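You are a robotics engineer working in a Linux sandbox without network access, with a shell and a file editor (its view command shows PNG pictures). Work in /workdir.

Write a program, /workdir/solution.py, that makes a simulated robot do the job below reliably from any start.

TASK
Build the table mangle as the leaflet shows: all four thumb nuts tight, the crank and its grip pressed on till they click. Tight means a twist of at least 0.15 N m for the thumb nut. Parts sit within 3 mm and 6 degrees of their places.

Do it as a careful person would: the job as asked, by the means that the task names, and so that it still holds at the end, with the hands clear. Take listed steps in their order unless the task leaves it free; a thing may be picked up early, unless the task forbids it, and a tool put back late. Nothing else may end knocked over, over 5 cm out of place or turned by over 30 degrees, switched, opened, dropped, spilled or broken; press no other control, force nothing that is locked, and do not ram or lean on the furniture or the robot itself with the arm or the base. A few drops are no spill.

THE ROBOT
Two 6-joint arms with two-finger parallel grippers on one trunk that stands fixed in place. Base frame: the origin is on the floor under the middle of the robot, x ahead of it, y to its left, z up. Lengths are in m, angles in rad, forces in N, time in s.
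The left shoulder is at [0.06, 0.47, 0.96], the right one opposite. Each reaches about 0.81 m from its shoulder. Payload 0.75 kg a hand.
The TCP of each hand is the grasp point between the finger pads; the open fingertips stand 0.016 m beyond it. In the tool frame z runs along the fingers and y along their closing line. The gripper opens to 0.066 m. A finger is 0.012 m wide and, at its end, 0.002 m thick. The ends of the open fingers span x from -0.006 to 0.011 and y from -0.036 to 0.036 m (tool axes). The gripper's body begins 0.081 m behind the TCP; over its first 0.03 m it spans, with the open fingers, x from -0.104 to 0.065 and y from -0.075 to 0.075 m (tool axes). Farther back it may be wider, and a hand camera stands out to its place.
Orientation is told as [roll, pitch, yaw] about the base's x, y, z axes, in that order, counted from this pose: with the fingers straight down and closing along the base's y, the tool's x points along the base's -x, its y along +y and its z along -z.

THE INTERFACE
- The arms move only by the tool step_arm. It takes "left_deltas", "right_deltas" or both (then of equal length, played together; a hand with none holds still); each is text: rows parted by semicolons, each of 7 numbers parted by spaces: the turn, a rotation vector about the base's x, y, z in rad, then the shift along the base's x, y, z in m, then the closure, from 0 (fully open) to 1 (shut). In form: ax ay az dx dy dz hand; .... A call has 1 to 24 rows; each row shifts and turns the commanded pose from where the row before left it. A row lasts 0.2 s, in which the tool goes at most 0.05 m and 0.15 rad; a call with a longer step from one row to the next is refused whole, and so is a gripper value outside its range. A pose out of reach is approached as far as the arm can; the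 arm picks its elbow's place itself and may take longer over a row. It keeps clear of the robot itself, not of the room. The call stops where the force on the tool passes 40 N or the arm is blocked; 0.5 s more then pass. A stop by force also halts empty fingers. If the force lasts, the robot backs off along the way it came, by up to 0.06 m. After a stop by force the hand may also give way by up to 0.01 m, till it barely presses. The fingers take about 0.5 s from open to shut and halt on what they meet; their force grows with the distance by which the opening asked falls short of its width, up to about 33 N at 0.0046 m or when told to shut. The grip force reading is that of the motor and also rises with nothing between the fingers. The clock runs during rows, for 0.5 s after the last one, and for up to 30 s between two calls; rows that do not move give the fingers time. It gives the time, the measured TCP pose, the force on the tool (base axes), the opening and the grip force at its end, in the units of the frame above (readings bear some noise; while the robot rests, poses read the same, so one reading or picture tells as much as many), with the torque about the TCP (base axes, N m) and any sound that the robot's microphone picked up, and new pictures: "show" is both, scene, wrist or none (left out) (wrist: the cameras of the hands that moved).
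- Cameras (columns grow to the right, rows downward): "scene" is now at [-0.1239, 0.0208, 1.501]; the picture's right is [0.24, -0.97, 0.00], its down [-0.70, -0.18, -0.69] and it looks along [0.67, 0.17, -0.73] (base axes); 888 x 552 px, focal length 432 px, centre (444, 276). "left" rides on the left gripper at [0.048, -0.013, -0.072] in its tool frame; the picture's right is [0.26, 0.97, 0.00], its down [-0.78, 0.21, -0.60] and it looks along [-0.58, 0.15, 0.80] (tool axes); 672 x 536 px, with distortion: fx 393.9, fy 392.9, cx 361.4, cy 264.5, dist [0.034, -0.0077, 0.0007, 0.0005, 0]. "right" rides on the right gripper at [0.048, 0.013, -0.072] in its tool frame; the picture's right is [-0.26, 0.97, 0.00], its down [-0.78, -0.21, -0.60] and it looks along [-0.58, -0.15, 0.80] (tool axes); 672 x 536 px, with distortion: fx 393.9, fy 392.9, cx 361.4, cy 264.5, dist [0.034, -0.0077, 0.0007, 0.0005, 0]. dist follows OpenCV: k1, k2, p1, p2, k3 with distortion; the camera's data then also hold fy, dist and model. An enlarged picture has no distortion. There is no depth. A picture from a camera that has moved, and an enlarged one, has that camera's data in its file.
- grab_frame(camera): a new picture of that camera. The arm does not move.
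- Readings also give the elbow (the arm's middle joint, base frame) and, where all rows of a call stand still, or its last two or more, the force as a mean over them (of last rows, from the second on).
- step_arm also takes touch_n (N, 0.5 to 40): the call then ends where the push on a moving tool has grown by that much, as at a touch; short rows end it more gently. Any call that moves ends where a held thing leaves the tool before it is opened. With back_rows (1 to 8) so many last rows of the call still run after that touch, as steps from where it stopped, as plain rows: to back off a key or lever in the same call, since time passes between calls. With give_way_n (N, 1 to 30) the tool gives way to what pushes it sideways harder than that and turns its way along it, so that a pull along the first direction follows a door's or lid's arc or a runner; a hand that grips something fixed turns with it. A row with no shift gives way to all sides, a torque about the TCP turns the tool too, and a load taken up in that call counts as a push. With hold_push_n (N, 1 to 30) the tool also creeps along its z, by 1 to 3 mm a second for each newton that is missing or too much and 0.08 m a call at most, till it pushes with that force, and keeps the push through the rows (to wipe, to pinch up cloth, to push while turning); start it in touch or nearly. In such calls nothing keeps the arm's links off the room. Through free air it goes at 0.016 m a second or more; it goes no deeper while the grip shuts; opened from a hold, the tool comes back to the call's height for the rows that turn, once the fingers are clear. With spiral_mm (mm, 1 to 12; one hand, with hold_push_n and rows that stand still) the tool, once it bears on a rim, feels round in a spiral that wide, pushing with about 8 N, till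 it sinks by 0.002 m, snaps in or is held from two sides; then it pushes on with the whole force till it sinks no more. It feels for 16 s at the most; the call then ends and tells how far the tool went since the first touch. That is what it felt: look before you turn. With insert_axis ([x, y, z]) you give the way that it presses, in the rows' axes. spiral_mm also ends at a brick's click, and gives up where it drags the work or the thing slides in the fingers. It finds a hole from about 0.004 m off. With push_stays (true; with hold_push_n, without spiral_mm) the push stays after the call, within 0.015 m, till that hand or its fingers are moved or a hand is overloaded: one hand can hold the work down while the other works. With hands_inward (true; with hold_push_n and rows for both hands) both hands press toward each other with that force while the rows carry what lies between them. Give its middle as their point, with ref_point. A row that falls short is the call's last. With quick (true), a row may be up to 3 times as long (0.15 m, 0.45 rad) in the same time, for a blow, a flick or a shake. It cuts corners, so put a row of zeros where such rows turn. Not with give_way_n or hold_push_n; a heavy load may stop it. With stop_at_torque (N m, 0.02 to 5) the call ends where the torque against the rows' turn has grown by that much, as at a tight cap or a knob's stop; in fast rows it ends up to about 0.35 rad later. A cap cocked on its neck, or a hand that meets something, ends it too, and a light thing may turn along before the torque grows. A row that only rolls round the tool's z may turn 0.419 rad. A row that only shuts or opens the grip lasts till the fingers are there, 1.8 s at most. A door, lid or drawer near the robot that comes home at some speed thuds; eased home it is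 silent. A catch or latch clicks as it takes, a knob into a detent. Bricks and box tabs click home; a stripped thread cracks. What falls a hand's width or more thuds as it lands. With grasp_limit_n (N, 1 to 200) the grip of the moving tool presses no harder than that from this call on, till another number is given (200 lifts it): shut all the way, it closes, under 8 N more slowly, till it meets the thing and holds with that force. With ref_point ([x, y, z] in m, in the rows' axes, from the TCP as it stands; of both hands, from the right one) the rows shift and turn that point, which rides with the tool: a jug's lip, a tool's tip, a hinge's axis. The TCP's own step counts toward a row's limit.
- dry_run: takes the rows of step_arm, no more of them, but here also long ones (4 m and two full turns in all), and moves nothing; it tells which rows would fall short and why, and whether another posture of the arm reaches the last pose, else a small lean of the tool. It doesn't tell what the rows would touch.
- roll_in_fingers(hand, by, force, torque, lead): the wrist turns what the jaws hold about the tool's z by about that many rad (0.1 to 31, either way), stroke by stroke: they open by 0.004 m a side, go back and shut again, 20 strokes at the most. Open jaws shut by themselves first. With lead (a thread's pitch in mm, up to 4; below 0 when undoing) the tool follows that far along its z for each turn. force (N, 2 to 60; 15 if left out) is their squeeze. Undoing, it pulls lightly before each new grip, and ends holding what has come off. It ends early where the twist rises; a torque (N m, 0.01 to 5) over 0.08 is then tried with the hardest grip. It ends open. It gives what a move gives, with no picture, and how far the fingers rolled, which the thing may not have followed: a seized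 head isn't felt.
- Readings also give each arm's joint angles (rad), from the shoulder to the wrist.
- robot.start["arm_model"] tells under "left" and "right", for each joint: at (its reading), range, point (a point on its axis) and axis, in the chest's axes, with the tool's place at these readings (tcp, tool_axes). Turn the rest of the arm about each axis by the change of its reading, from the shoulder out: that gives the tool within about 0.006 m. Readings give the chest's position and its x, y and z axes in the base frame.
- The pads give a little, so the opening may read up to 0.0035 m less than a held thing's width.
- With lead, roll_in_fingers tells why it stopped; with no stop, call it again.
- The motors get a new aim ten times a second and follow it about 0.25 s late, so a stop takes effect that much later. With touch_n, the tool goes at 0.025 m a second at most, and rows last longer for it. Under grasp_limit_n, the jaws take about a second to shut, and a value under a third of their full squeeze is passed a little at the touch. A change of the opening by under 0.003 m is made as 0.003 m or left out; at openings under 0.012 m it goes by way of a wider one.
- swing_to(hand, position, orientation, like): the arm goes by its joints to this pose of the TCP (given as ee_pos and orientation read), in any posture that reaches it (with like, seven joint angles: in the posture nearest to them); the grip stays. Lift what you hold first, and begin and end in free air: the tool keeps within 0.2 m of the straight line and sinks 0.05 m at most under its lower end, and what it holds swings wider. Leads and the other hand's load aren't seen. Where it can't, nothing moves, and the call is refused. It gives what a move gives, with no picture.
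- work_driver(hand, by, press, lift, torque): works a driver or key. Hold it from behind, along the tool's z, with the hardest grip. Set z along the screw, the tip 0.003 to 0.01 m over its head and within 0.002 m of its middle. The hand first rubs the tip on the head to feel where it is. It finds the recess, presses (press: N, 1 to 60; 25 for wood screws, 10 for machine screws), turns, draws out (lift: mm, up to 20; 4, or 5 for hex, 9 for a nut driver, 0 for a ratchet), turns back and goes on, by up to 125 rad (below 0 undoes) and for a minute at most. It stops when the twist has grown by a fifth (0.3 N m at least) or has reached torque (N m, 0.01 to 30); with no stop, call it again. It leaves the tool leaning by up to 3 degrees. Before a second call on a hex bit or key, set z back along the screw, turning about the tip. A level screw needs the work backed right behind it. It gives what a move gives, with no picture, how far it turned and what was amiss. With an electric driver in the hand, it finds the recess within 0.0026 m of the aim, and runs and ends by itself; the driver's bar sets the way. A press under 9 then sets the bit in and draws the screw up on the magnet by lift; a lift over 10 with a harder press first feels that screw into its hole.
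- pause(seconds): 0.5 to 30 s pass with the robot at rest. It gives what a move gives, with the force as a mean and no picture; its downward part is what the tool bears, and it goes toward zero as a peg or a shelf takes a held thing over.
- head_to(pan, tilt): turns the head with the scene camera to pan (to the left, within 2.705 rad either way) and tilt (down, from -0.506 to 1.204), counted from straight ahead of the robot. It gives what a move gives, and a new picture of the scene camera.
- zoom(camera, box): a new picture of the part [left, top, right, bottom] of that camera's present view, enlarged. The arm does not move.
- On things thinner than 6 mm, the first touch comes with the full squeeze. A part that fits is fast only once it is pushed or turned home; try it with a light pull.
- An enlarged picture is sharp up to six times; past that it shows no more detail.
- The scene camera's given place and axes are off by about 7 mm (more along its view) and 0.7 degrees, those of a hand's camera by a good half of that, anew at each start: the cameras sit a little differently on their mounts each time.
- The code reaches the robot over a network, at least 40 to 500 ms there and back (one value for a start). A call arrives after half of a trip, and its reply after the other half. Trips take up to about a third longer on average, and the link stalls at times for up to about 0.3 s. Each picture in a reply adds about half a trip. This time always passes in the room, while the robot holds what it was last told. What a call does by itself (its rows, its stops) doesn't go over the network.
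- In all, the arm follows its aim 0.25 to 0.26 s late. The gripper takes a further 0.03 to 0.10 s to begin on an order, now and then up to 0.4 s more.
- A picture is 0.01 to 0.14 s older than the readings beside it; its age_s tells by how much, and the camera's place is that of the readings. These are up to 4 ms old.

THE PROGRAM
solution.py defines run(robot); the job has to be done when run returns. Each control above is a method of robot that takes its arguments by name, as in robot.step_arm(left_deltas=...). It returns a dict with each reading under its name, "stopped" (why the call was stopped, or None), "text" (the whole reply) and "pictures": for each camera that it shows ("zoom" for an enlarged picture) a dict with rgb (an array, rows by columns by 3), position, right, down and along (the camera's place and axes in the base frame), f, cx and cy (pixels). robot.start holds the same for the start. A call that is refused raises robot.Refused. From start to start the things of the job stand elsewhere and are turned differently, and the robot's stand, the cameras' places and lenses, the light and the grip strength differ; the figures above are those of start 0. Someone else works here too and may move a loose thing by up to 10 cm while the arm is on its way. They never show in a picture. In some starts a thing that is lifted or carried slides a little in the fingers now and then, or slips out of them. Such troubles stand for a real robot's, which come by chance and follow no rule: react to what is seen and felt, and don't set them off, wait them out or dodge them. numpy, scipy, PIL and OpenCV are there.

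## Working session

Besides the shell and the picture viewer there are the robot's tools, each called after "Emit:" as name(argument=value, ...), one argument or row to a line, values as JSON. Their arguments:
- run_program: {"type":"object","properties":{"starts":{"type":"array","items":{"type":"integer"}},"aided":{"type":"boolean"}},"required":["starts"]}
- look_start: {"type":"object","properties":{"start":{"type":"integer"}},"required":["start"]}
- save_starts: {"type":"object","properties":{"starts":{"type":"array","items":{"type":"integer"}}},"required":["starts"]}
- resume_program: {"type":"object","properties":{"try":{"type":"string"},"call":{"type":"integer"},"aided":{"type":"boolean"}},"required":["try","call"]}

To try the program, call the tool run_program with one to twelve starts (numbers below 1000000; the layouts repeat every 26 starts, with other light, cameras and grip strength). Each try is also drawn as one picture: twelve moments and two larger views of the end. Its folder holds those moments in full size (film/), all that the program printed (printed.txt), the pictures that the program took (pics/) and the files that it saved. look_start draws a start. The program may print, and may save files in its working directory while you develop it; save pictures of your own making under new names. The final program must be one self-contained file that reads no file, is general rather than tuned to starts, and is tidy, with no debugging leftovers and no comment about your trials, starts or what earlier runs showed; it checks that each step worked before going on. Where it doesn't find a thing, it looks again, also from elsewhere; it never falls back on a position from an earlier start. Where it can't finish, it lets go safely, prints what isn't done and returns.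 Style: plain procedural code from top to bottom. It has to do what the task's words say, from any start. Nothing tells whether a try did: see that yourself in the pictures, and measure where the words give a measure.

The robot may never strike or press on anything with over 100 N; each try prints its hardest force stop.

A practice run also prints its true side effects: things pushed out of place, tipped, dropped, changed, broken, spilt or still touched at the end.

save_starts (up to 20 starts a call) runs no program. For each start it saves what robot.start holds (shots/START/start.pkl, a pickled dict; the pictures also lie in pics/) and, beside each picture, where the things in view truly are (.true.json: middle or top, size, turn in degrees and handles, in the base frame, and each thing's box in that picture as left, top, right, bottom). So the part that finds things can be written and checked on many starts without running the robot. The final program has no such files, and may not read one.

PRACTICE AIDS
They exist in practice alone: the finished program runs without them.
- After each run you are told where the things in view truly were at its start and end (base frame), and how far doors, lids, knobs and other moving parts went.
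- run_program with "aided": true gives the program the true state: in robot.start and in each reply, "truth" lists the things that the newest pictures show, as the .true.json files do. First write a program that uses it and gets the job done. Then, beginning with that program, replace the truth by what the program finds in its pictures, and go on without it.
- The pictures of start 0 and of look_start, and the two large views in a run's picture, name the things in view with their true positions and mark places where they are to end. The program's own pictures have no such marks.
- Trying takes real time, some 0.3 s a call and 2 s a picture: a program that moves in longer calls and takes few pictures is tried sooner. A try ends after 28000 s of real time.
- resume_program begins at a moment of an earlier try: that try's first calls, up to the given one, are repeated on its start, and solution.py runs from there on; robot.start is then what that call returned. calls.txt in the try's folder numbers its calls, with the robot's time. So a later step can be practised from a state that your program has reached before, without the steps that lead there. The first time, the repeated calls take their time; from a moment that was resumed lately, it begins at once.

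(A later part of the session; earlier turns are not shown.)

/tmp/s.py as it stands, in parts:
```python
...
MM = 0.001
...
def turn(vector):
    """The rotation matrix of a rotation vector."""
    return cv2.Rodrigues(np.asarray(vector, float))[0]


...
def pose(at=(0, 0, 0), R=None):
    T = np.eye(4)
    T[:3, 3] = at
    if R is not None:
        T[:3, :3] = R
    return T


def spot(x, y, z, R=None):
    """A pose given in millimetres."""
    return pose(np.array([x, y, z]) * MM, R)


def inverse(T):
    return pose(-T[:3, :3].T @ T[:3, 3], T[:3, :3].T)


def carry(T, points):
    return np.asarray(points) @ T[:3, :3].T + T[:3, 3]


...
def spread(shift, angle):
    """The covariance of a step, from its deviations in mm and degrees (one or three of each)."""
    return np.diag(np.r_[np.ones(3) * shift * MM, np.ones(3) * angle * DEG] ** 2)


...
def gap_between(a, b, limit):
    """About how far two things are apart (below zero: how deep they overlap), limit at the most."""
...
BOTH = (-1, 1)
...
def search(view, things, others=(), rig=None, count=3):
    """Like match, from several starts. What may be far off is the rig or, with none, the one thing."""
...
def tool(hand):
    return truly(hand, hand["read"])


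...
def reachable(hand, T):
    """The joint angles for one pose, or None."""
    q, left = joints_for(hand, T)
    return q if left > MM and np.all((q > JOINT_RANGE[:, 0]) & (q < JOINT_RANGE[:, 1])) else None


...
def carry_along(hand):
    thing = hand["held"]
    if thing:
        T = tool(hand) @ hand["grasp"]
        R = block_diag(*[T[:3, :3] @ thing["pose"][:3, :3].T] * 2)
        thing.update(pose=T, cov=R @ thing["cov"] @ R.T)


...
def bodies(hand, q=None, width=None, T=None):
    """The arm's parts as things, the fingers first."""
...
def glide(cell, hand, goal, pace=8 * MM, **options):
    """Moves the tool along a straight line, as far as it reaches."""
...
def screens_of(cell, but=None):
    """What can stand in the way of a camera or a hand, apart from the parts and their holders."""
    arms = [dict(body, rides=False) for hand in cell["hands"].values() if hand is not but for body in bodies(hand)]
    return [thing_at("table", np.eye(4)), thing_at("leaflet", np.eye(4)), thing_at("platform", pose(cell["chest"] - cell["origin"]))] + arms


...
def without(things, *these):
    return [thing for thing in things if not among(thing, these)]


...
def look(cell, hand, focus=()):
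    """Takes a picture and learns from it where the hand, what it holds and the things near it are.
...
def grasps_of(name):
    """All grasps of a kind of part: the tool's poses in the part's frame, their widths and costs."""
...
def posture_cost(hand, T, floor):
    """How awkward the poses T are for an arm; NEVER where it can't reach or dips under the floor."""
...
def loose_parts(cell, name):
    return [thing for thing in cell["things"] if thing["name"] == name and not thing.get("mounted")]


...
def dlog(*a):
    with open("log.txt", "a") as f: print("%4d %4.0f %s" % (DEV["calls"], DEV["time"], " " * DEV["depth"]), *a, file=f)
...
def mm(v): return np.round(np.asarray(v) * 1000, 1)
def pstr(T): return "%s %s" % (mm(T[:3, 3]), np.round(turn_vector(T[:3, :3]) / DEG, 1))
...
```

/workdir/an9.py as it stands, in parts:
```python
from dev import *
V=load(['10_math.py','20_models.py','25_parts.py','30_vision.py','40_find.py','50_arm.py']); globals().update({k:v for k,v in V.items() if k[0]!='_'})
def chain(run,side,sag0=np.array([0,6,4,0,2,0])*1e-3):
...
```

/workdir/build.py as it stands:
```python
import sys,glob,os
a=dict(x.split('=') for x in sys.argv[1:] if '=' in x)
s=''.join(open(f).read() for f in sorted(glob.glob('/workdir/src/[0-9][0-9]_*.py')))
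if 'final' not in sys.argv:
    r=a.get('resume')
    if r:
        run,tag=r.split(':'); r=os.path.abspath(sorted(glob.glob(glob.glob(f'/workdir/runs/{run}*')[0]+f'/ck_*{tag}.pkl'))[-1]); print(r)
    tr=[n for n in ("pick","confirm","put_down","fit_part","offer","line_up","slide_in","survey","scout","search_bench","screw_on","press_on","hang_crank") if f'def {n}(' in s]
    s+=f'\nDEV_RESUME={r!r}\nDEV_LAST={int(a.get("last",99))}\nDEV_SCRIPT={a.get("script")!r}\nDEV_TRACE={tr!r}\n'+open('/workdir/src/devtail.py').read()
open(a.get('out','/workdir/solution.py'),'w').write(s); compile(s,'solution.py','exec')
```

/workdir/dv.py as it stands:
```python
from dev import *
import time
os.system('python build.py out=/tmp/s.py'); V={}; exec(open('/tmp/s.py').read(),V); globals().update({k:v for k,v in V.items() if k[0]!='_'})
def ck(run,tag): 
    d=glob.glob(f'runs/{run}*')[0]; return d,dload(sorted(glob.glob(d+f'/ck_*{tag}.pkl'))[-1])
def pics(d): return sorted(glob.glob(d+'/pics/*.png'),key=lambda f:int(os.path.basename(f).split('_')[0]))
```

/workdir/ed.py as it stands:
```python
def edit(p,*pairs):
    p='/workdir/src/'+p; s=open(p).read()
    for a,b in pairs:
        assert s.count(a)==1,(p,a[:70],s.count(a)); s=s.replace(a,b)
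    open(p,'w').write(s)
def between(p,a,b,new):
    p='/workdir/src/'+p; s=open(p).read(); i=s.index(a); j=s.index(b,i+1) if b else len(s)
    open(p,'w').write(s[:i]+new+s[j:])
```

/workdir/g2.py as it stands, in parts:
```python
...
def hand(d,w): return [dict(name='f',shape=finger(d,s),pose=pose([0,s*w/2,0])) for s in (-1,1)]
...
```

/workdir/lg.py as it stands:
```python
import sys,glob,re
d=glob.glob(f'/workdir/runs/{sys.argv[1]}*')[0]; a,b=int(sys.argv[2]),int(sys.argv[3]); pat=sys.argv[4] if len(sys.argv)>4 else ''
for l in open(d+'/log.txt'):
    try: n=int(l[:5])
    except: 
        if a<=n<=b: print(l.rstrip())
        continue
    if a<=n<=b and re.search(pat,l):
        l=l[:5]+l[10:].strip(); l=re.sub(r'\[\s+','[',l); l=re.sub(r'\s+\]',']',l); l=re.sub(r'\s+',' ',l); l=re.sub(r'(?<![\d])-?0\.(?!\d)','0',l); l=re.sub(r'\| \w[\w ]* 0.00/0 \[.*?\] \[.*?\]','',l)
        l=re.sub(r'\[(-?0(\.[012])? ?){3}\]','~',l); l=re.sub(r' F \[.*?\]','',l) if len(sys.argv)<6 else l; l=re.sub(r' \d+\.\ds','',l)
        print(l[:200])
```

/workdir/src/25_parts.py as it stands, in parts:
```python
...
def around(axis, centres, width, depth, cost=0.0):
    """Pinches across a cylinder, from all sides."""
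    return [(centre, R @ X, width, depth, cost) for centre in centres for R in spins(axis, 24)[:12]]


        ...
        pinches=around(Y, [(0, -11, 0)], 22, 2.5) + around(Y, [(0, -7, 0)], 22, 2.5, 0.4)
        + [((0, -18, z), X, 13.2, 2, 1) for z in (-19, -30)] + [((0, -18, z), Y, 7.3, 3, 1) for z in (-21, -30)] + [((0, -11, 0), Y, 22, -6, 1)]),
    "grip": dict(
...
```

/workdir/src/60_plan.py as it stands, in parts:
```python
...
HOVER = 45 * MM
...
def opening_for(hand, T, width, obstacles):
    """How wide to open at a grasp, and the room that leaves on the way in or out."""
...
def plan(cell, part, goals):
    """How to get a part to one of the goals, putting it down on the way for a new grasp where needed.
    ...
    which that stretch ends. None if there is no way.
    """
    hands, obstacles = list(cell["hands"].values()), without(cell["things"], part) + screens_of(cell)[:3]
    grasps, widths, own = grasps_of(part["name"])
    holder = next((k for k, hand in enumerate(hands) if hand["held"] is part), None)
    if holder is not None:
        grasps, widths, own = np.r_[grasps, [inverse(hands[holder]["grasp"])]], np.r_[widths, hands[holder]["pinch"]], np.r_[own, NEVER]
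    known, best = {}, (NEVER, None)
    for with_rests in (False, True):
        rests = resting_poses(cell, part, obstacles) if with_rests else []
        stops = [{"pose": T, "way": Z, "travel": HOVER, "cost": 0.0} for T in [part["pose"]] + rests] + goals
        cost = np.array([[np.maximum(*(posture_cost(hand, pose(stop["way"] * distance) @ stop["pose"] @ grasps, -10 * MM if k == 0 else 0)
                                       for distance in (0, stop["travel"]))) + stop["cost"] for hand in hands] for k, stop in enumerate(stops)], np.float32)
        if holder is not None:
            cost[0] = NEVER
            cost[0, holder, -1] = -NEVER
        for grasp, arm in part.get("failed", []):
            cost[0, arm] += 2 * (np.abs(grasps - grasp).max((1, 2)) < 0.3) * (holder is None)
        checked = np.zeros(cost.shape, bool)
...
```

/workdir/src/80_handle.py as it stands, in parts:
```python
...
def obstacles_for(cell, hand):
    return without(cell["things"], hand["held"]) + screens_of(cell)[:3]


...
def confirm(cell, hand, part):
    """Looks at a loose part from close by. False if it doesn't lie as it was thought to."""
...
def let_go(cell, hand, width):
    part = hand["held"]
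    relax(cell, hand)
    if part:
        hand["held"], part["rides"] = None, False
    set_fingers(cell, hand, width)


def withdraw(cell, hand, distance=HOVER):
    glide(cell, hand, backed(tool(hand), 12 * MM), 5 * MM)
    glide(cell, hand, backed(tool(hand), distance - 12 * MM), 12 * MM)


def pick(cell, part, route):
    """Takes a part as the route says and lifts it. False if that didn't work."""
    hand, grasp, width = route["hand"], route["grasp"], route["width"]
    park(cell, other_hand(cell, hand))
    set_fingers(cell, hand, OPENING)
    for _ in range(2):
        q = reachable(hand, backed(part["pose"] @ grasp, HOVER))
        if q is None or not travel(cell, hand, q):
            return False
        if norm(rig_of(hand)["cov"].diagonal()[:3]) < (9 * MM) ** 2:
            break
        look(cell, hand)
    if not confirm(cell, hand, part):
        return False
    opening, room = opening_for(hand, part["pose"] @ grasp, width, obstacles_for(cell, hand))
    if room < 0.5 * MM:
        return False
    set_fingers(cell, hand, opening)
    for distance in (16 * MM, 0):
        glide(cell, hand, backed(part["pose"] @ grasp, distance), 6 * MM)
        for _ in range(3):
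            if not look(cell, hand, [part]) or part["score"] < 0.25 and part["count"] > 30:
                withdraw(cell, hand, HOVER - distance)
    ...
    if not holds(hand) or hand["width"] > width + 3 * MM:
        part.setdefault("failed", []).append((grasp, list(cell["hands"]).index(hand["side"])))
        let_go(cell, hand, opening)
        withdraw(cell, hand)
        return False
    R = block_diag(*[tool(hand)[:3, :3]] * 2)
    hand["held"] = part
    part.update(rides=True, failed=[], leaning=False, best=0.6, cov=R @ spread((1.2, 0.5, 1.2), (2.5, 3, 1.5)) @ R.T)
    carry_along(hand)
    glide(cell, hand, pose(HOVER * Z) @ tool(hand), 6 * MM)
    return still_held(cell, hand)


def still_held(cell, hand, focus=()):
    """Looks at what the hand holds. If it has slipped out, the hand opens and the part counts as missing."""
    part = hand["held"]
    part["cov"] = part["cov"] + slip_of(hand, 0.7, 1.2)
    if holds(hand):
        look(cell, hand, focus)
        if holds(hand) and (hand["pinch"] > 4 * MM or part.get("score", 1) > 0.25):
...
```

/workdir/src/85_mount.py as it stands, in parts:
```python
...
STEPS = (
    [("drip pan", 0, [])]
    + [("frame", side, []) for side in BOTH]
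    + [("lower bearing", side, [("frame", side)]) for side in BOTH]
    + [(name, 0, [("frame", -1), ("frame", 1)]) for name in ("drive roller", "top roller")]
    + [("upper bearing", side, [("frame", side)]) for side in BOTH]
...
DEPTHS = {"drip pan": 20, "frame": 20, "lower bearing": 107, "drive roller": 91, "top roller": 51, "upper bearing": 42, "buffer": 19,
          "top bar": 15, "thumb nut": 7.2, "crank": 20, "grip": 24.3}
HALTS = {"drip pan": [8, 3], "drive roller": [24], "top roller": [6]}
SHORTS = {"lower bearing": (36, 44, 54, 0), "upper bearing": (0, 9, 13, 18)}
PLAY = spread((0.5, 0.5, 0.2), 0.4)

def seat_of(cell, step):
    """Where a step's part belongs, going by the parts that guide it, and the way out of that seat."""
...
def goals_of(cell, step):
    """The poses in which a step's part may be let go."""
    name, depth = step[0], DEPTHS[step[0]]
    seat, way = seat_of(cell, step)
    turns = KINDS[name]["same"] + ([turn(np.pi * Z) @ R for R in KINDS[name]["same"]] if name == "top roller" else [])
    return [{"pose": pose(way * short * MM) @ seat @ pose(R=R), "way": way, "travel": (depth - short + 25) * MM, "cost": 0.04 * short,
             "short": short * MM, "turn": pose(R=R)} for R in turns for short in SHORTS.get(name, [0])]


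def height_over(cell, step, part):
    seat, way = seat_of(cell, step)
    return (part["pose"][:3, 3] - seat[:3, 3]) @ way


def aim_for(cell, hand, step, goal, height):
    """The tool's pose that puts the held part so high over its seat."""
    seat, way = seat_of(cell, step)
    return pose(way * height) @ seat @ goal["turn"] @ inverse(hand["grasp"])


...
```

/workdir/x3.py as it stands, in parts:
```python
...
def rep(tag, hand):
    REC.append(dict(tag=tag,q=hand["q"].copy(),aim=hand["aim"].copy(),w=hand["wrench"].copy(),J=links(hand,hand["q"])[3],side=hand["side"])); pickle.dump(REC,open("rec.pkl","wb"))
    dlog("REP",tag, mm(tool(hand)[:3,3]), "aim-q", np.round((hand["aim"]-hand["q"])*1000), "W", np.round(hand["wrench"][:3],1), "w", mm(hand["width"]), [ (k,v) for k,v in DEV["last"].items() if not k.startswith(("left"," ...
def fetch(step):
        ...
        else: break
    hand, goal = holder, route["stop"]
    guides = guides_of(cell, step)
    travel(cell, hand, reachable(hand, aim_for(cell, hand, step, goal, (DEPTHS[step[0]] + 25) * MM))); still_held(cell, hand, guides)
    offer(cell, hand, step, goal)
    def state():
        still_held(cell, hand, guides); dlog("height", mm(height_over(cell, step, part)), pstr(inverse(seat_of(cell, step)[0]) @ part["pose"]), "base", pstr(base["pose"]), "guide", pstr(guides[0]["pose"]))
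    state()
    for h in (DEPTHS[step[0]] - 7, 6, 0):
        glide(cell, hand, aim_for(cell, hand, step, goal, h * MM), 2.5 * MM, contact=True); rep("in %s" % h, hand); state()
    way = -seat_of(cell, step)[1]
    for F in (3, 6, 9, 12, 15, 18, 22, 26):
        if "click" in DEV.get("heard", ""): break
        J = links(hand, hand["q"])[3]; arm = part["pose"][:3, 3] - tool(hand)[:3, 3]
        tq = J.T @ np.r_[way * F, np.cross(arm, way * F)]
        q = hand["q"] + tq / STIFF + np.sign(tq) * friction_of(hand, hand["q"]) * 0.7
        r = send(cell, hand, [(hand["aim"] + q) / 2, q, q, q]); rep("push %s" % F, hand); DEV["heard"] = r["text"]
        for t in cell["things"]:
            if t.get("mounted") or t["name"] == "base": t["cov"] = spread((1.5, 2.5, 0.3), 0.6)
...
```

```bash
cd /workdir && python - <<'E'
from ed import *
edit('80_handle.py',
('''def pick(cell, part, route):
    """Takes a part as the route says and lifts it. False if that didn't work."""''','''def take_hold(cell, part, route):
    """Closes the fingers on a part as the route says. False if that didn't work."""'''),
('''    if not confirm(cell, hand, part):
        return False
''','''    if not (look(cell, hand, [part]) if "way" in part else confirm(cell, hand, part)):
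        return False
'''),
('''    carry_along(hand)
    glide(cell, hand, pose(HOVER * Z) @ tool(hand), 6 * MM)
    return still_held(cell, hand)
''','''    carry_along(hand)
    return True


def pick(cell, part, route):
    """Takes a part and lifts it. False if that didn't work."""
    if not take_hold(cell, part, route):
        return False
    glide(cell, route["hand"], pose(HOVER * Z) @ tool(route["hand"]), 6 * MM)
    return still_held(cell, route["hand"])
'''))
edit('60_plan.py',
('''    for with_rests in (False, True):''','''    for with_rests in (False,) if "way" in part else (False, True):'''),
('''{"pose": T, "way": Z, "travel": HOVER, "cost": 0.0} for T in''','''{"pose": T, "way": Z, "travel": HOVER * ("way" not in part), "cost": 0.0} for T in'''))
edit('85_mount.py',('"upper bearing": (0, 9, 13, 18)}','"upper bearing": (0, 9, 13, 18), "crank": (0, 9)}'))
s=open('x3.py').read()
s=s.replace('''    for h in (DEPTHS[step[0]] - 7, 6, 0):
        glide(cell, hand, aim_for(cell, hand, step, goal, h * MM), 2.5 * MM, contact=True); rep("in %s" % h, hand); state()
''','''    for h in (DEPTHS[step[0]] - 6, 8):
        glide(cell, hand, aim_for(cell, hand, step, goal, h * MM), 2.5 * MM, contact=True); rep("in %s" % h, hand); state()
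    if goal["short"]:
        let_go(cell, hand, opening_for(hand, tool(hand), hand["pinch"], obstacles_for(cell, hand))[0]); part["cov"] = spread(1.5, (5, 15, 5))
        withdraw(cell, hand); look(cell, hand, [part]); dlog("height hung", pstr(inverse(seat_of(cell, step)[0]) @ part["pose"]))
        part["way"] = -Y
        route = plan(cell, part, [g for g in goals_of(cell, step) if not g["short"]]); hand, goal = route["hand"], route["stop"]
        dlog("height take", take_hold(cell, part, route)); state()
    for h in (4, 0):
        glide(cell, hand, aim_for(cell, hand, step, goal, h * MM), 2.5 * MM, contact=True); rep("in %s" % h, hand); state()
''')
open('x3.py','w').write(s)
E
python build.py resume=016_start4:s11 script=x3.py
```

```text
/workdir/runs/016_start4/ck_0909_s11.pkl
```

Emit:
resume_program(
  try="016_start4",
  call=909,
)

```text
start 4: the program ran to its end; ended at 1182 s after 0 calls; force stops 0; side effects: none; picture: runs/023_start4/film.png
truly, at the start (base frame, m): drip pan middle [0.518, -0.075, 0.76], turned -90.0 degrees; side frame middle [0.513, 0.405, 0.829], turned -90.0 degrees; lower bearing middle [0.44, 0.431, 0.761], turned 107.0 degrees; upper bearing middle [0.343, 0.422, 0.766], turned 57.0 degrees; rubber buffer middle [0.426, -0.014, 0.759], turned 106.0 degrees; side frame middle [0.513, 0.48, 0.829], turned -90.0 degrees; lower bearing middle [0.285, 0.455, 0.761], turned -3.0 degrees; upper bearing middle [0.401, 0.495, 0.766], turned -171.0 degrees; rubber buffer middle [0.37, -0.204, 0.759], turned 8.0 degrees; drive roller middle [0.317, 0.14, 0.774], turned 0.0 degrees; top roller middle [0.387, 0.15, 0.774], turned 0.0 degrees; top bar middle [0.428, 0.33, 0.763], turned 0.0 degrees;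 thumb nut middle [0.404, -0.082, 0.757], turned -139.0 degrees; thumb nut middle [0.342, -0.091, 0.757], turned 160.0 degrees; thumb nut middle [0.31, -0.043, 0.757], turned 135.0 degrees; thumb nut middle [0.3, -0.179, 0.757], turned -92.0 degrees
truly, at the end (base frame, m): drip pan middle [0.51, 0.146, 0.776], turned -90.0 degrees; side frame middle [0.509, 0.244, 0.845], turned -90.0 degrees; lower bearing middle [0.509, 0.053, 0.813], turned -90.0 degrees; upper bearing middle [0.508, 0.243, 0.883], turned 90.0 degrees; rubber buffer middle [0.51, 0.053, 0.901], turned 90.0 degrees; side frame middle [0.51, 0.054, 0.845], turned -90.0 degrees; lower bearing middle [0.509, 0.243, 0.813], turned 90.0 degrees; upper bearing middle [0.51, 0.053, 0.883], turned -90.0 degrees; rubber buffer middle [0.509, 0.244, 0.902], turned -90.0 degrees; drive roller middle [0.51, 0.139, 0.826], turned 0.0 degrees; top roller middle [0.509, 0.148, 0.866], turned 0.0 degrees; top bar middle [0.428, 0.33, 0.763], turned 0.0 degrees; thumb nut middle [0.404, -0.082, 0.757], turned -139.0 degrees; thumb nut middle [0.342, -0.091, 0.757], turned 160.0 degrees; thumb nut middle [0.31, -0.043, 0.757], turned 135.0 degrees; thumb nut middle [0.3, -0.179, 0.757], turned -92.0 degrees
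CRASH ValueError('min() iterable argument is empty')
```

```bash
cd /workdir; python lg.py 023 900 2000 "REP|height|STOP|TEXT|END|Err|plan|= False|fingers 0" F | tail -75
```

```text
 909 plan crank [-20.8 -306.2 11.4] [-11.5 -84.3 -11.3] None
  File "solution.py", line 2044, in run
    if DEV_SCRIPT: return exec(open("/workdir/" + DEV_SCRIPT).read(), dict(globals(), cell=cell, robot=robot))
                          ~~~~^^^^^^^^^^^^^^^^^^^^^^^^^^^^^^^^^^^^^^^^^^^^^^^^^^^^^^^^^^^^^^^^^^^^^^^^^^^^^^^^
  File "<string>", line 49, in <module>
  File "<string>", line 12, in fetch
ValueError: min() iterable argument is empty

 909 END real 8 cpu 8
```

```bash
cd /workdir && python - <<'E'
from ed import *
edit('25_parts.py',("""        + [((0, -18, z), X, 13.2, 2, 1) for z in (-19, -30)] + [((0, -18, z), Y, 7.3, 3, 1) for z in (-21, -30)] + [((0, -11, 0), Y, 22, -6, 1)]),""",
"""        + around(Y, [(0, -31, -51.7)], 7.8, 1.5, 2.5) + [((0, -18, -22), X, 13.2, 2, 2), ((0, -18, -24), Y, 7.3, 3, 2)]),"""))
edit('85_mount.py',('''    return [{"pose": pose(way * short * MM) @ seat @ pose(R=R), "way": way, "travel": (depth - short + 25) * MM, "cost": 0.04 * short,
             "short": short * MM, "turn": pose(R=R)} for R in turns for short in SHORTS.get(name, [0])]
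''','''    turns = [(R, 0) for R in turns] + [(turn(side * swing * Y), 2 + swing) for side in BOTH for swing in (0.5, 1, 1.5, 2) if name == "crank"]
    return [{"pose": pose(way * short * MM) @ seat @ pose(R=R), "way": way, "travel": (depth - short + 25) * MM, "cost": cost + SHORT_COST.get(name, 0.04) * short,
             "short": short * MM, "turn": pose(R=R)} for R, cost in turns for short in SHORTS.get(name, [0])]
'''),('PLAY = spread','SHORT_COST = {"crank": 0.3}\nPLAY = spread'))
s=open('x3.py').read()
s=s.replace('''    if goal["short"]:
''','''    if step[0] == "crank" and (goal["cost"] or hand["pinch"] < 0.02):
        if not goal["short"]:
            glide(cell, hand, aim_for(cell, hand, step, goal, 1 * MM), 2.5 * MM, contact=True); rep("in", hand); state()
''').replace('''        withdraw(cell, hand); look(cell, hand, [part]); dlog("height hung"''','''        withdraw(cell, hand)
        T0 = seat_of(cell, step)[0] @ pose(-Y * height_over(cell, step, part)); v = look(cell, hand)
        fits = [search(v, [dict(part, pose=T0 @ pose(R=turn(a * Y)))], without(cell["things"], part) + bodies(hand)[:2]) for a in np.arange(-2, 2.1, 0.25)]
        dlog("height scores", [(round(f["score"], 2), f["counts"][0]) for f in fits])
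        part["pose"] = max(fits, key=lambda f: f["score"])["things"][0]["pose"]; part["cov"] = spread(1.5, 5)
        look(cell, hand, [part]); dlog("height hung"''').replace('if not g["short"]]','if not g["cost"]]')
open('x3.py','w').write(s)
E
cat > w10.py <<'E'
from dv import *
import builtins
V['dlog']=lambda *a: print(*a)
d,c=ck('016_start4','s11'); cell=c['cell']
part=loose_parts(cell,'crank')[0]; step=STEPS[16]
r=plan(cell,part,goals_of(cell,step)); print(r and (r['stop']['short'],pstr(r['stop']['turn'])))
part['pose']=seat_of(cell,step)[0]@spot(0,-4,0,turn(0.4*Y)); part['way']=-Y
r=plan(cell,part,[g for g in goals_of(cell,step) if not g['cost']])
E
python w10.py
```

```text
plan crank [ -20.8 -306.2   11.4] [-11.5 -84.3 -11.3] 3.3s right cost 9.4 n1 w22 z@pick [ 4.  1. -9.] z@stop [ 8.  2. -6.] goal
(0.009000000000000001, '[0. 0. 0.] [   0.  -114.6    0. ]')
plan crank [   0.6 -115.9   76. ] [ 0.1 22.9  0. ] 0.2s right cost 1.5 n1 w22 z@pick [-1.  8. -6.] z@stop [ 2.  8. -6.] goal
```

```bash
cd /workdir && cat > w10.py <<'E'
from dv import *
d,c=ck('016_start4','s11'); cell=c['cell']
part=loose_parts(cell,'crank')[0]; step=STEPS[16]
print(mm(carry(part['pose'],np.array([[0,-31,-51.7],[0,-11,0],[0,-18,-58]])*MM)))
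grasps,widths,own=grasps_of('crank')
obst=without(cell['things'],part)+screens_of(cell)[:3]
hand=cell['hands']['right']
for g in range(len(grasps)):
    G=grasps[g]; T=part['pose']@G
    if abs(widths[g]-.0078)<1e-4 and T[2,2]<-.55 and abs(T[2,1])<.3:
        pc=float(posture_cost(hand,T,-.01)); q=reachable(hand,T); s=''
        if q is not None and pc<100:
            for b in bodies(hand,q,widths[g]+6.5*MM,T)[:5]:
                gs=[(gap_between(b,o,5*MM),o['name']) for o in obst+[part]]; m=min(gs)
                if m[0]<3*MM: s+=' %s-%s %.1f'%(b['name'][:6],m[1][:7],m[0]*1000)
            print('z',np.round(G[:3,2]*10),'y',np.round(G[:3,1]*10),np.round(pc,1),s)
E
python w10.py | head -30
```

```text
[[  21.1 -349.3    7.2]
 [ -23.6 -316.9   11.5]
 [  30.5 -338.3    6.5]]
z [-9. -3. -2.] y [  3.   0. -10.] 0.9  left f-holders -1.3 right -crank -2.1
z [-10.  -2.  -3.] y [  3.   0. -10.] 0.5  left f-holders -1.1 right -crank -0.2
z [-10.  -0.  -3.] y [  3.   0. -10.] 0.3  left f-holders -0.8 right -crank 1.9
z [-10.   2.  -3.] y [  3.   0. -10.] 0.2  left f-holders -0.5
z [-9.  3. -2.] y [  3.   0. -10.] 0.3  left f-holders -0.3 right -board 2.8
z [-8.  5. -2.] y [  3.   0. -10.] 0.5  left f-holders 0.2 right -board 2.1
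z [-7.  6. -2.] y [  3.   0. -10.] 0.5  left f-holders 0.4 right -board 1.6
z [-6.  8. -2.] y [  3.   0. -10.] 0.6  left f-holders 1.0 right -board 1.1
z [-6.  8. -2.] y [-3.  0. 10.] 1.1  left f-board 1.0 right -holders 0.9
z [-7.  6. -2.] y [-3.  0. 10.] 0.7  left f-board 1.4 right -holders 0.4
z [-8.  5. -2.] y [-3.  0. 10.] 0.5  left f-board 2.0 right -holders 0.2
z [-9.  3. -2.] y [-3.  0. 10.] 0.2  left f-board 2.7 right -holders -0.3
z [-10.   2.  -3.] y [-3.  0. 10.] 0.1  left f-crank 2.3 right -holders -0.6
z [-10.   0.  -3.] y [-3.  0. 10.] 0.0  left f-crank 0.3 right -holders -1.0
z [-10.  -2.  -3.] y [-3.  0. 10.] 0.1  left f-crank -1.7 right -holders -1.3
z [-9. -3. -2.] y [-3.  0. 10.] 0.8  left f-crank -3.1 right -holders -1.4
z [-10.  -2.  -0.] y [  0.   0. -10.] 1.2  left f-holders -1.7 right -crank 1.3
z [-10.  -0.  -0.] y [  0.   0. -10.] 0.2  left f-holders -1.7 right -crank 2.8
z [-10.   2.  -0.] y [  0.   0. -10.] 0.2  left f-holders -1.0
z [-9.  3. -0.] y [  0.   0. -10.] 0.2  left f-holders -1.1
z [-9.  5. -0.] y [  0.   0. -10.] 0.3  left f-holders -0.6
z [-8.  6. -0.] y [  0.   0. -10.] 0.4  left f-holders -0.5
z [-6.  8. -0.] y [  0.   0. -10.] 0.6  left f-holders -0.2
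z [-6.  8. -0.] y [-0.  0. 10.] 0.7  right -holders 0.1
z [-8.  6. -0.] y [-0.  0. 10.] 0.5  right -holders -0.1
z [-9.  5. -0.] y [-0.  0. 10.] 0.3  right -holders -0.5
z [-9.  3. -0.] y [-0.  0. 10.] 0.1  right -holders -1.1
```

```bash
cd /workdir && python build.py resume=016_start4:s11 script=x3.py
```

```text
/workdir/runs/016_start4/ck_0909_s11.pkl
```

Emit:
resume_program(
  try="016_start4",
  call=909,
)

```text
start 4: the program ran to its end; ended at 1272 s after 51 calls; force stops 0; side effects: none; picture: runs/024_start4/film.png
truly, at the start (base frame, m): drip pan middle [0.518, -0.075, 0.76], turned -90.0 degrees; side frame middle [0.513, 0.405, 0.829], turned -90.0 degrees; lower bearing middle [0.44, 0.431, 0.761], turned 107.0 degrees; upper bearing middle [0.343, 0.422, 0.766], turned 57.0 degrees; rubber buffer middle [0.426, -0.014, 0.759], turned 106.0 degrees; side frame middle [0.513, 0.48, 0.829], turned -90.0 degrees; lower bearing middle [0.285, 0.455, 0.761], turned -3.0 degrees; upper bearing middle [0.401, 0.495, 0.766], turned -171.0 degrees; rubber buffer middle [0.37, -0.204, 0.759], turned 8.0 degrees; drive roller middle [0.317, 0.14, 0.774], turned 0.0 degrees; top roller middle [0.387, 0.15, 0.774], turned 0.0 degrees; top bar middle [0.428, 0.33, 0.763], turned 0.0 degrees; thumb nut middle [0.404, -0.082, 0.757], turned -139.0 degrees; thumb nut middle [0.342, -0.091, 0.757], turned 160.0 degrees; thumb nut middle [0.31, -0.043, 0.757], turned 135.0 degrees; thumb nut middle [0.3, -0.179, 0.757], turned -92.0 degrees
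truly, at the end (base frame, m): drip pan middle [0.51, 0.147, 0.776], turned -90.0 degrees; side frame middle [0.509, 0.244, 0.845], turned -90.0 degrees; lower bearing middle [0.509, 0.055, 0.813], turned -90.0 degrees; upper bearing middle [0.508, 0.244, 0.883], turned 90.0 degrees; rubber buffer middle [0.51, 0.054, 0.901], turned 90.0 degrees; side frame middle [0.51, 0.054, 0.845], turned -90.0 degrees; lower bearing middle [0.508, 0.244, 0.813], turned 90.0 degrees; upper bearing middle [0.51, 0.055, 0.883], turned -90.0 degrees; rubber buffer middle [0.509, 0.244, 0.902], turned -91.0 degrees; drive roller middle [0.51, 0.14, 0.826], turned 0.0 degrees; top roller middle [0.509, 0.149, 0.866], turned 0.0 degrees; top bar middle [0.428, 0.33, 0.763], turned 0.0 degrees; thumb nut middle [0.404, -0.082, 0.757], turned -139.0 degrees; thumb nut middle [0.342, -0.091, 0.757], turned 160.0 degrees; thumb nut middle [0.31, -0.043, 0.757], turned 135.0 degrees; thumb nut middle [0.3, -0.179, 0.757], turned -92.0 degrees
CRASH TypeError("'NoneType' object is not subscriptable")
```

```bash
cd /workdir; python lg.py 024 900 2000 "REP|height|STOP|TEXT|END|Err|plan|= False|fingers 0" F | tail -75
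```

```text
 909 plan crank [-20.8 -306.2 11.4] [-11.5 -84.3 -11.3] right cost 9.4 n1 w22 z@pick [4. 1. -9.] z@stop [8. 2. -6.] goal
 926 fingers 0.0 -> 20.9 33.2
 928 plan crank [-20.5 -307.9 52.7] [-10.4 -84.8 -11.8] right cost 7.5 n1 w22 z@pick [4. 1. -9.] z@stop [8. 2. -6.] goal
 940 height 23.9 [0.1 -23.9 0.2] [0.1 -114. -0.1] base ~ ~ guide [0.5 1.1 76.9] [0.3 -0.2 0]
 941 REP in 14 [-9.4 -134.1 85.4] aim-q [2. -3. 8. -10. -14. 9.] W [-1.1 -0.1 -0.5] w 20.9 []
 942 height 16.8 [2.6 -16.8 -0.5] [1.7 -115.4 0.1] base ~ ~ guide [0.5 1.1 77.] [0.3 -0.2 0]
 943 REP in 8 [-9.5 -127.4 84.5] aim-q [3. -3. 2. 6. -7. -3.] W [-1.1 -1.7 -3.4] w 20.9 []
 944 height 10.6 [0.6 -10.6 -0.4] [-0.7 -114.9 0] base ~ ~ guide [0.6 0.9 77.] [0.3 -0.2 0]
 949 height scores [(np.float64(0.39), np.int64(172)), (np.float64(0.35), np.int64(160)), (np.float64(0.28), np.int64(162)), (np.float64(0.33), np.int64(153)), (np.float64(0.25), np.int64(159)), (np.f
 950 height hung [-0.2 -5.3 14.8] [-7.2 -68.1 -2.8]
 950 plan crank [0.5 -117.8 91.3] [-7. -68.1 -2.9] right cost 5.0 n1 w13 z@pick [4. 9. -2.] z@stop [0 9. -3.] goal
 960 height take False
  File "solution.py", line 2046, in run
    if DEV_SCRIPT: return exec(open("/workdir/" + DEV_SCRIPT).read(), dict(globals(), cell=cell, robot=robot))
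                          ~~~~^^^^^^^^^^^^^^^^^^^^^^^^^^^^^^^^^^^^^^^^^^^^^^^^^^^^^^^^^^^^^^^^^^^^^^^^^^^^^^^^
  File "<string>", line 56, in <module>
  File "<string>", line 37, in fetch
  File "<string>", line 21, in state
  File "solution.py", line 1667, in still_held
    part["cov"] = part["cov"] + slip_of(hand, 0.7, 1.2)
                  ~~~~^^^^^^^
TypeError: 'NoneType' object is not subscriptable

 960 END real 117 cpu 17
```

```bash
cd /workdir && ls && wc -l src/*.py && cat build.py && cat src/devtail.py
```

```text
an1.py
an10.py
an11.py
an12.py
an2.py
an3.py
an4.py
an5.py
an6.py
an7.py
an8.py
an9.py
ba.pkl
ba.py
build.py
cal1.pkl
cal1.py
dev.py
dv.py
ed.py
g1.py
g2.py
g3.py
lay.py
lay2.py
lg.py
models_par.py
mont.py
mv.py
obs6.pkl
ov.py
ov1.py
ov2.py
pics
reg.pkl
runs
shots
solution.py
src
st.py
start0
t1.py
t2.py
t3.py
t9.py
tri.py
w1.py
w10.py
w2.py
w3.py
w4.py
w5.py
w6.py
w7.py
w8.py
w9.py
x1.py
x2.py
x3.py
   205 src/10_math.py
    88 src/20_models.py
    78 src/25_parts.py
   271 src/30_vision.py
   190 src/40_find.py
   261 src/50_arm.py
   119 src/55_look.py
   214 src/60_plan.py
   123 src/70_survey.py
   147 src/80_handle.py
    80 src/83_nuts.py
   170 src/85_mount.py
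    13 src/99_run.py
    96 src/devtail.py
    93 src/exp.py
    35 src/explib.py
    33 src/kin0.py
  2216 total
import sys,glob,os
a=dict(x.split('=') for x in sys.argv[1:] if '=' in x)
s=''.join(open(f).read() for f in sorted(glob.glob('/workdir/src/[0-9][0-9]_*.py')))
if 'final' not in sys.argv:
    r=a.get('resume')
    if r:
        run,tag=r.split(':'); r=os.path.abspath(sorted(glob.glob(glob.glob(f'/workdir/runs/{run}*')[0]+f'/ck_*{tag}.pkl'))[-1]); print(r)
    tr=[n for n in ("pick","confirm","put_down","fit_part","offer","line_up","slide_in","survey","scout","search_bench","screw_on","press_on","hang_crank") if f'def {n}(' in s]
    s+=f'\nDEV_RESUME={r!r}\nDEV_LAST={int(a.get("last",99))}\nDEV_SCRIPT={a.get("script")!r}\nDEV_TRACE={tr!r}\n'+open('/workdir/src/devtail.py').read()
open(a.get('out','/workdir/solution.py'),'w').write(s); compile(s,'solution.py','exec')


# ================= DEV ONLY =================
import pickle, time, traceback, copy
from PIL import Image, ImageDraw
np.set_printoptions(precision=1, suppress=True, linewidth=220)
DEV = {"calls": 0, "time": 0, "depth": 0, "moves": [], "n": 0, "last": None, "t0": time.time()}
def dlog(*a):
    with open("log.txt", "a") as f: print("%4d %4.0f %s" % (DEV["calls"], DEV["time"], " " * DEV["depth"]), *a, file=f)
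class Counted:
    def __init__(s, robot): s.r, s.start, s.Refused = robot, robot.start, robot.Refused
    def __getattr__(s, name):
        def call(**kw):
            r = getattr(s.r, name)(**kw); DEV["calls"] += 1; DEV["time"] = r.get("time", DEV["time"]); DEV["last"] = r
            if r.get("stopped"): dlog("STOPPED", name, r["stopped"])
            extra = [l for l in r.get("text", "").split("\n") if l and not l.startswith(("time", "left", "right", "chest", "head pan", "stopped"))]
            if extra and name not in ("grab_frame", "zoom"): dlog("TEXT", name, " | ".join(extra)[:400])
            return r
        return call
def strip(cell):
    shapes = {id(v): k for k, v in SHAPES.items()}
    class P(pickle.Pickler):
        def persistent_id(s, o): return shapes.get(id(o)) if isinstance(o, dict) else "robot" if isinstance(o, Counted) else None
    return P
def dsave(cell, tag, **more):
    with open("ck_%04d_%s.pkl" % (DEV["calls"], tag), "wb") as f: strip(cell)(f).dump(dict(more, cell=cell, calls=DEV["calls"]))
def dload(path, robot=None):
    class U(pickle.Unpickler):
        def persistent_load(s, k): return robot if k == "robot" else SHAPES[k]
    return U(open(path, "rb")).load()
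def mm(v): return np.round(np.asarray(v) * 1000, 1)
def pstr(T): return "%s %s" % (mm(T[:3, 3]), np.round(turn_vector(T[:3, :3]) / DEG, 1))
def wrap(name, before=None, after=None):
    inner = globals()[name]
    def outer(*a, **k):
        c = before(*a, **k) if before else None
        DEV["depth"] += 1; t = time.process_time()
        try: r = inner(*a, **k)
        finally: DEV["depth"] -= 1
        if after: after(r, c, time.process_time() - t, *a, **k)
        return r
    globals()[name] = outer
def draw(view, things, others, name):
    im = Image.fromarray(view["rgb"]); d = ImageDraw.Draw(im); pts, _, _, own = visible_edges(view, things, others, 5.0)
    for (u, v), o in zip(project(view, pts)[0], own): d.point([(u + .5, v + .5), (u + 1.5, v + .5)], fill=(255, 0, 255) if things[o].get("rides") else (0, 255, 255))
    im.save(name, quality=88)
def _look(r, c, t, cell, hand, focus=()):
    if r is None: return dlog("look", hand["side"], "LOST")
    s = step_of(tool(hand) @ inverse(c[0]), c[0][:3, 3]); held = hand["held"]; txt = ""
    if held:
        g = step_of(hand["grasp"] @ inverse(c[1]), carry(c[1], held["shape"]["middle"])); txt = "| held %.2f/%d %s %s" % (held["score"], held["count"], mm(g[:3]), g[3:] / DEG)
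    for f, p in zip(focus, c[2]):
        g = step_of(f["pose"] @ inverse(p), middle_of(f)); txt += " | %s %.2f/%d %s %s" % (f["name"][:9], f["score"], f["count"], mm(g[:3]), g[3:] / DEG)
    dlog("look", hand["side"][0], "%.1fs" % t, mm(s[:3]), s[3:] / DEG, txt)
    os.makedirs("ov", exist_ok=True); draw(r, cell["things"] + bodies(hand, T=tool(hand))[:2], screens_of(cell, hand), "ov/%04d.jpg" % DEV["calls"])
wrap("look", lambda cell, hand, focus=(): (tool(hand), hand.get("grasp"), [f["pose"] for f in focus]), _look)
def _follow(r, c, t, cell, hand, path, contact=False, **k):
    DEV["moves"].append(dict(c, side=hand["side"], path=np.array(path), end=hand["q"].copy(), contact=contact, call=DEV["calls"], read=hand["read"], held=hand["held"] and hand["held"]["name"]))
    A, B = links(hand, path[-1])[2], links(hand, hand["q"])[2]
    if len(path) > 1 or contact: dlog("move", hand["side"][0], len(path), "by", mm(A[:3, 3] - links(hand, c["q"])[2][:3, 3]), "miss", mm(B[:3, 3] - A[:3, 3]), "F", r[hand["side"] + "_contact_force"], "C" * contact)
wrap("follow", lambda cell, hand, *a, **k: dict(q=hand["q"].copy(), aim=hand["aim"].copy(), way=hand["way"].copy(), fr=friction_of(hand, hand["q"])), _follow)
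wrap("settle", lambda cell, hand, goal, tol, point=TIP, lever=0.03, loose=Z: (DEV["calls"], misfit(hand, goal, point, lever, loose)[1]), lambda r, c, t, *a, **k: dlog("settle", mm(c[1]), "->", mm(r), "in", DEV["calls"] - c[0]))
wrap("plan", None, lambda r, c, t, cell, part, goals: dlog("plan", part["name"], pstr(part["pose"]), "%.1fs" % t, r and "%s cost %.1f n%d w%.0f z@pick %s z@stop %s %s" % (
    r["hand"]["side"], r["cost"], r["stretches"], r["width"] * 1000, np.round((part["pose"] @ r["grasp"])[:3, 2] * 10), np.round((r["stop"]["pose"] @ r["grasp"])[:3, 2] * 10), "goal" if "turn" in r["stop"] else mm(r["stop"]["pose"][:3, 3]))))
def _found(r, c, t, views, things, screens):
    for x in things[c:]: dlog("found", x["name"], pstr(x["pose"]), "r%.2f" % x["rating"], "lean" * x["leaning"])
    dlog("find %.1fs missing" % t, missing(things))
wrap("find_parts", lambda v, things, s: len(things), _found)
wrap("set_fingers", None, lambda r, c, t, cell, hand, w, **k: dlog("fingers", mm(w), "->", mm(hand["width"]), r[hand["side"] + "_gripper_force"]))
wrap("calibrate_mount", lambda cell, hand: hand["mount"], lambda r, c, t, cell, hand: dlog("mount", r, pstr(inverse(c) @ hand["mount"])))
for _n in DEV_TRACE:
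    wrap(_n, (lambda n: lambda *a, **k: dlog(n.upper()))(_n), (lambda n: lambda r, c, t, *a, **k: dlog(n, "=", r if not isinstance(r, dict) else "dict") if r is not None else None)(_n))
wrap("seated", None, lambda r, c, t, cell, step, part: dlog("seated", r, pstr(part["pose"]), "seat", pstr(seat_of(cell, step)[0])))
def run(robot):
    robot = Counted(robot); first = 0; cell = None
    try:
        if DEV_RESUME:
            ck = dload(DEV_RESUME, robot); cell, first, DEV["calls"] = ck["cell"], ck["index"], ck["calls"]
        else:
            cell = set_up(robot)
        dlog("origin", mm(cell["origin"]))
        if DEV_SCRIPT: return exec(open("/workdir/" + DEV_SCRIPT).read(), dict(globals(), cell=cell, robot=robot))
        for index in range(first, min(DEV_LAST, len(STEPS))):
            dsave(cell, "s%02d" % index, index=index); DEV["index"] = index; dlog("=== STEP", index, STEPS[index][:2], "real %.0f cpu %.0f" % (time.time() - DEV["t0"], time.process_time()))
            if not do_step(cell, STEPS[index]):
                print("Not done from", index, STEPS[index][:2]); break
        else:
            dsave(cell, "s%02d" % (index + 1), index=index + 1)
            if index + 1 == len(STEPS) and "finish" in globals(): finish(cell)
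        if not any(hand["held"] for hand in cell["hands"].values()):
            for hand in cell["hands"].values(): park(cell, hand)
    except Exception as e:
        dlog(traceback.format_exc()); print("CRASH", repr(e)[:200])
    finally:
        dlog("END real %.0f cpu %.0f" % (time.time() - DEV["t0"], time.process_time())); pickle.dump(DEV["moves"], open("moves.pkl", "wb"))
        if cell: dsave(cell, "end", index=DEV.get("index", 0))
```

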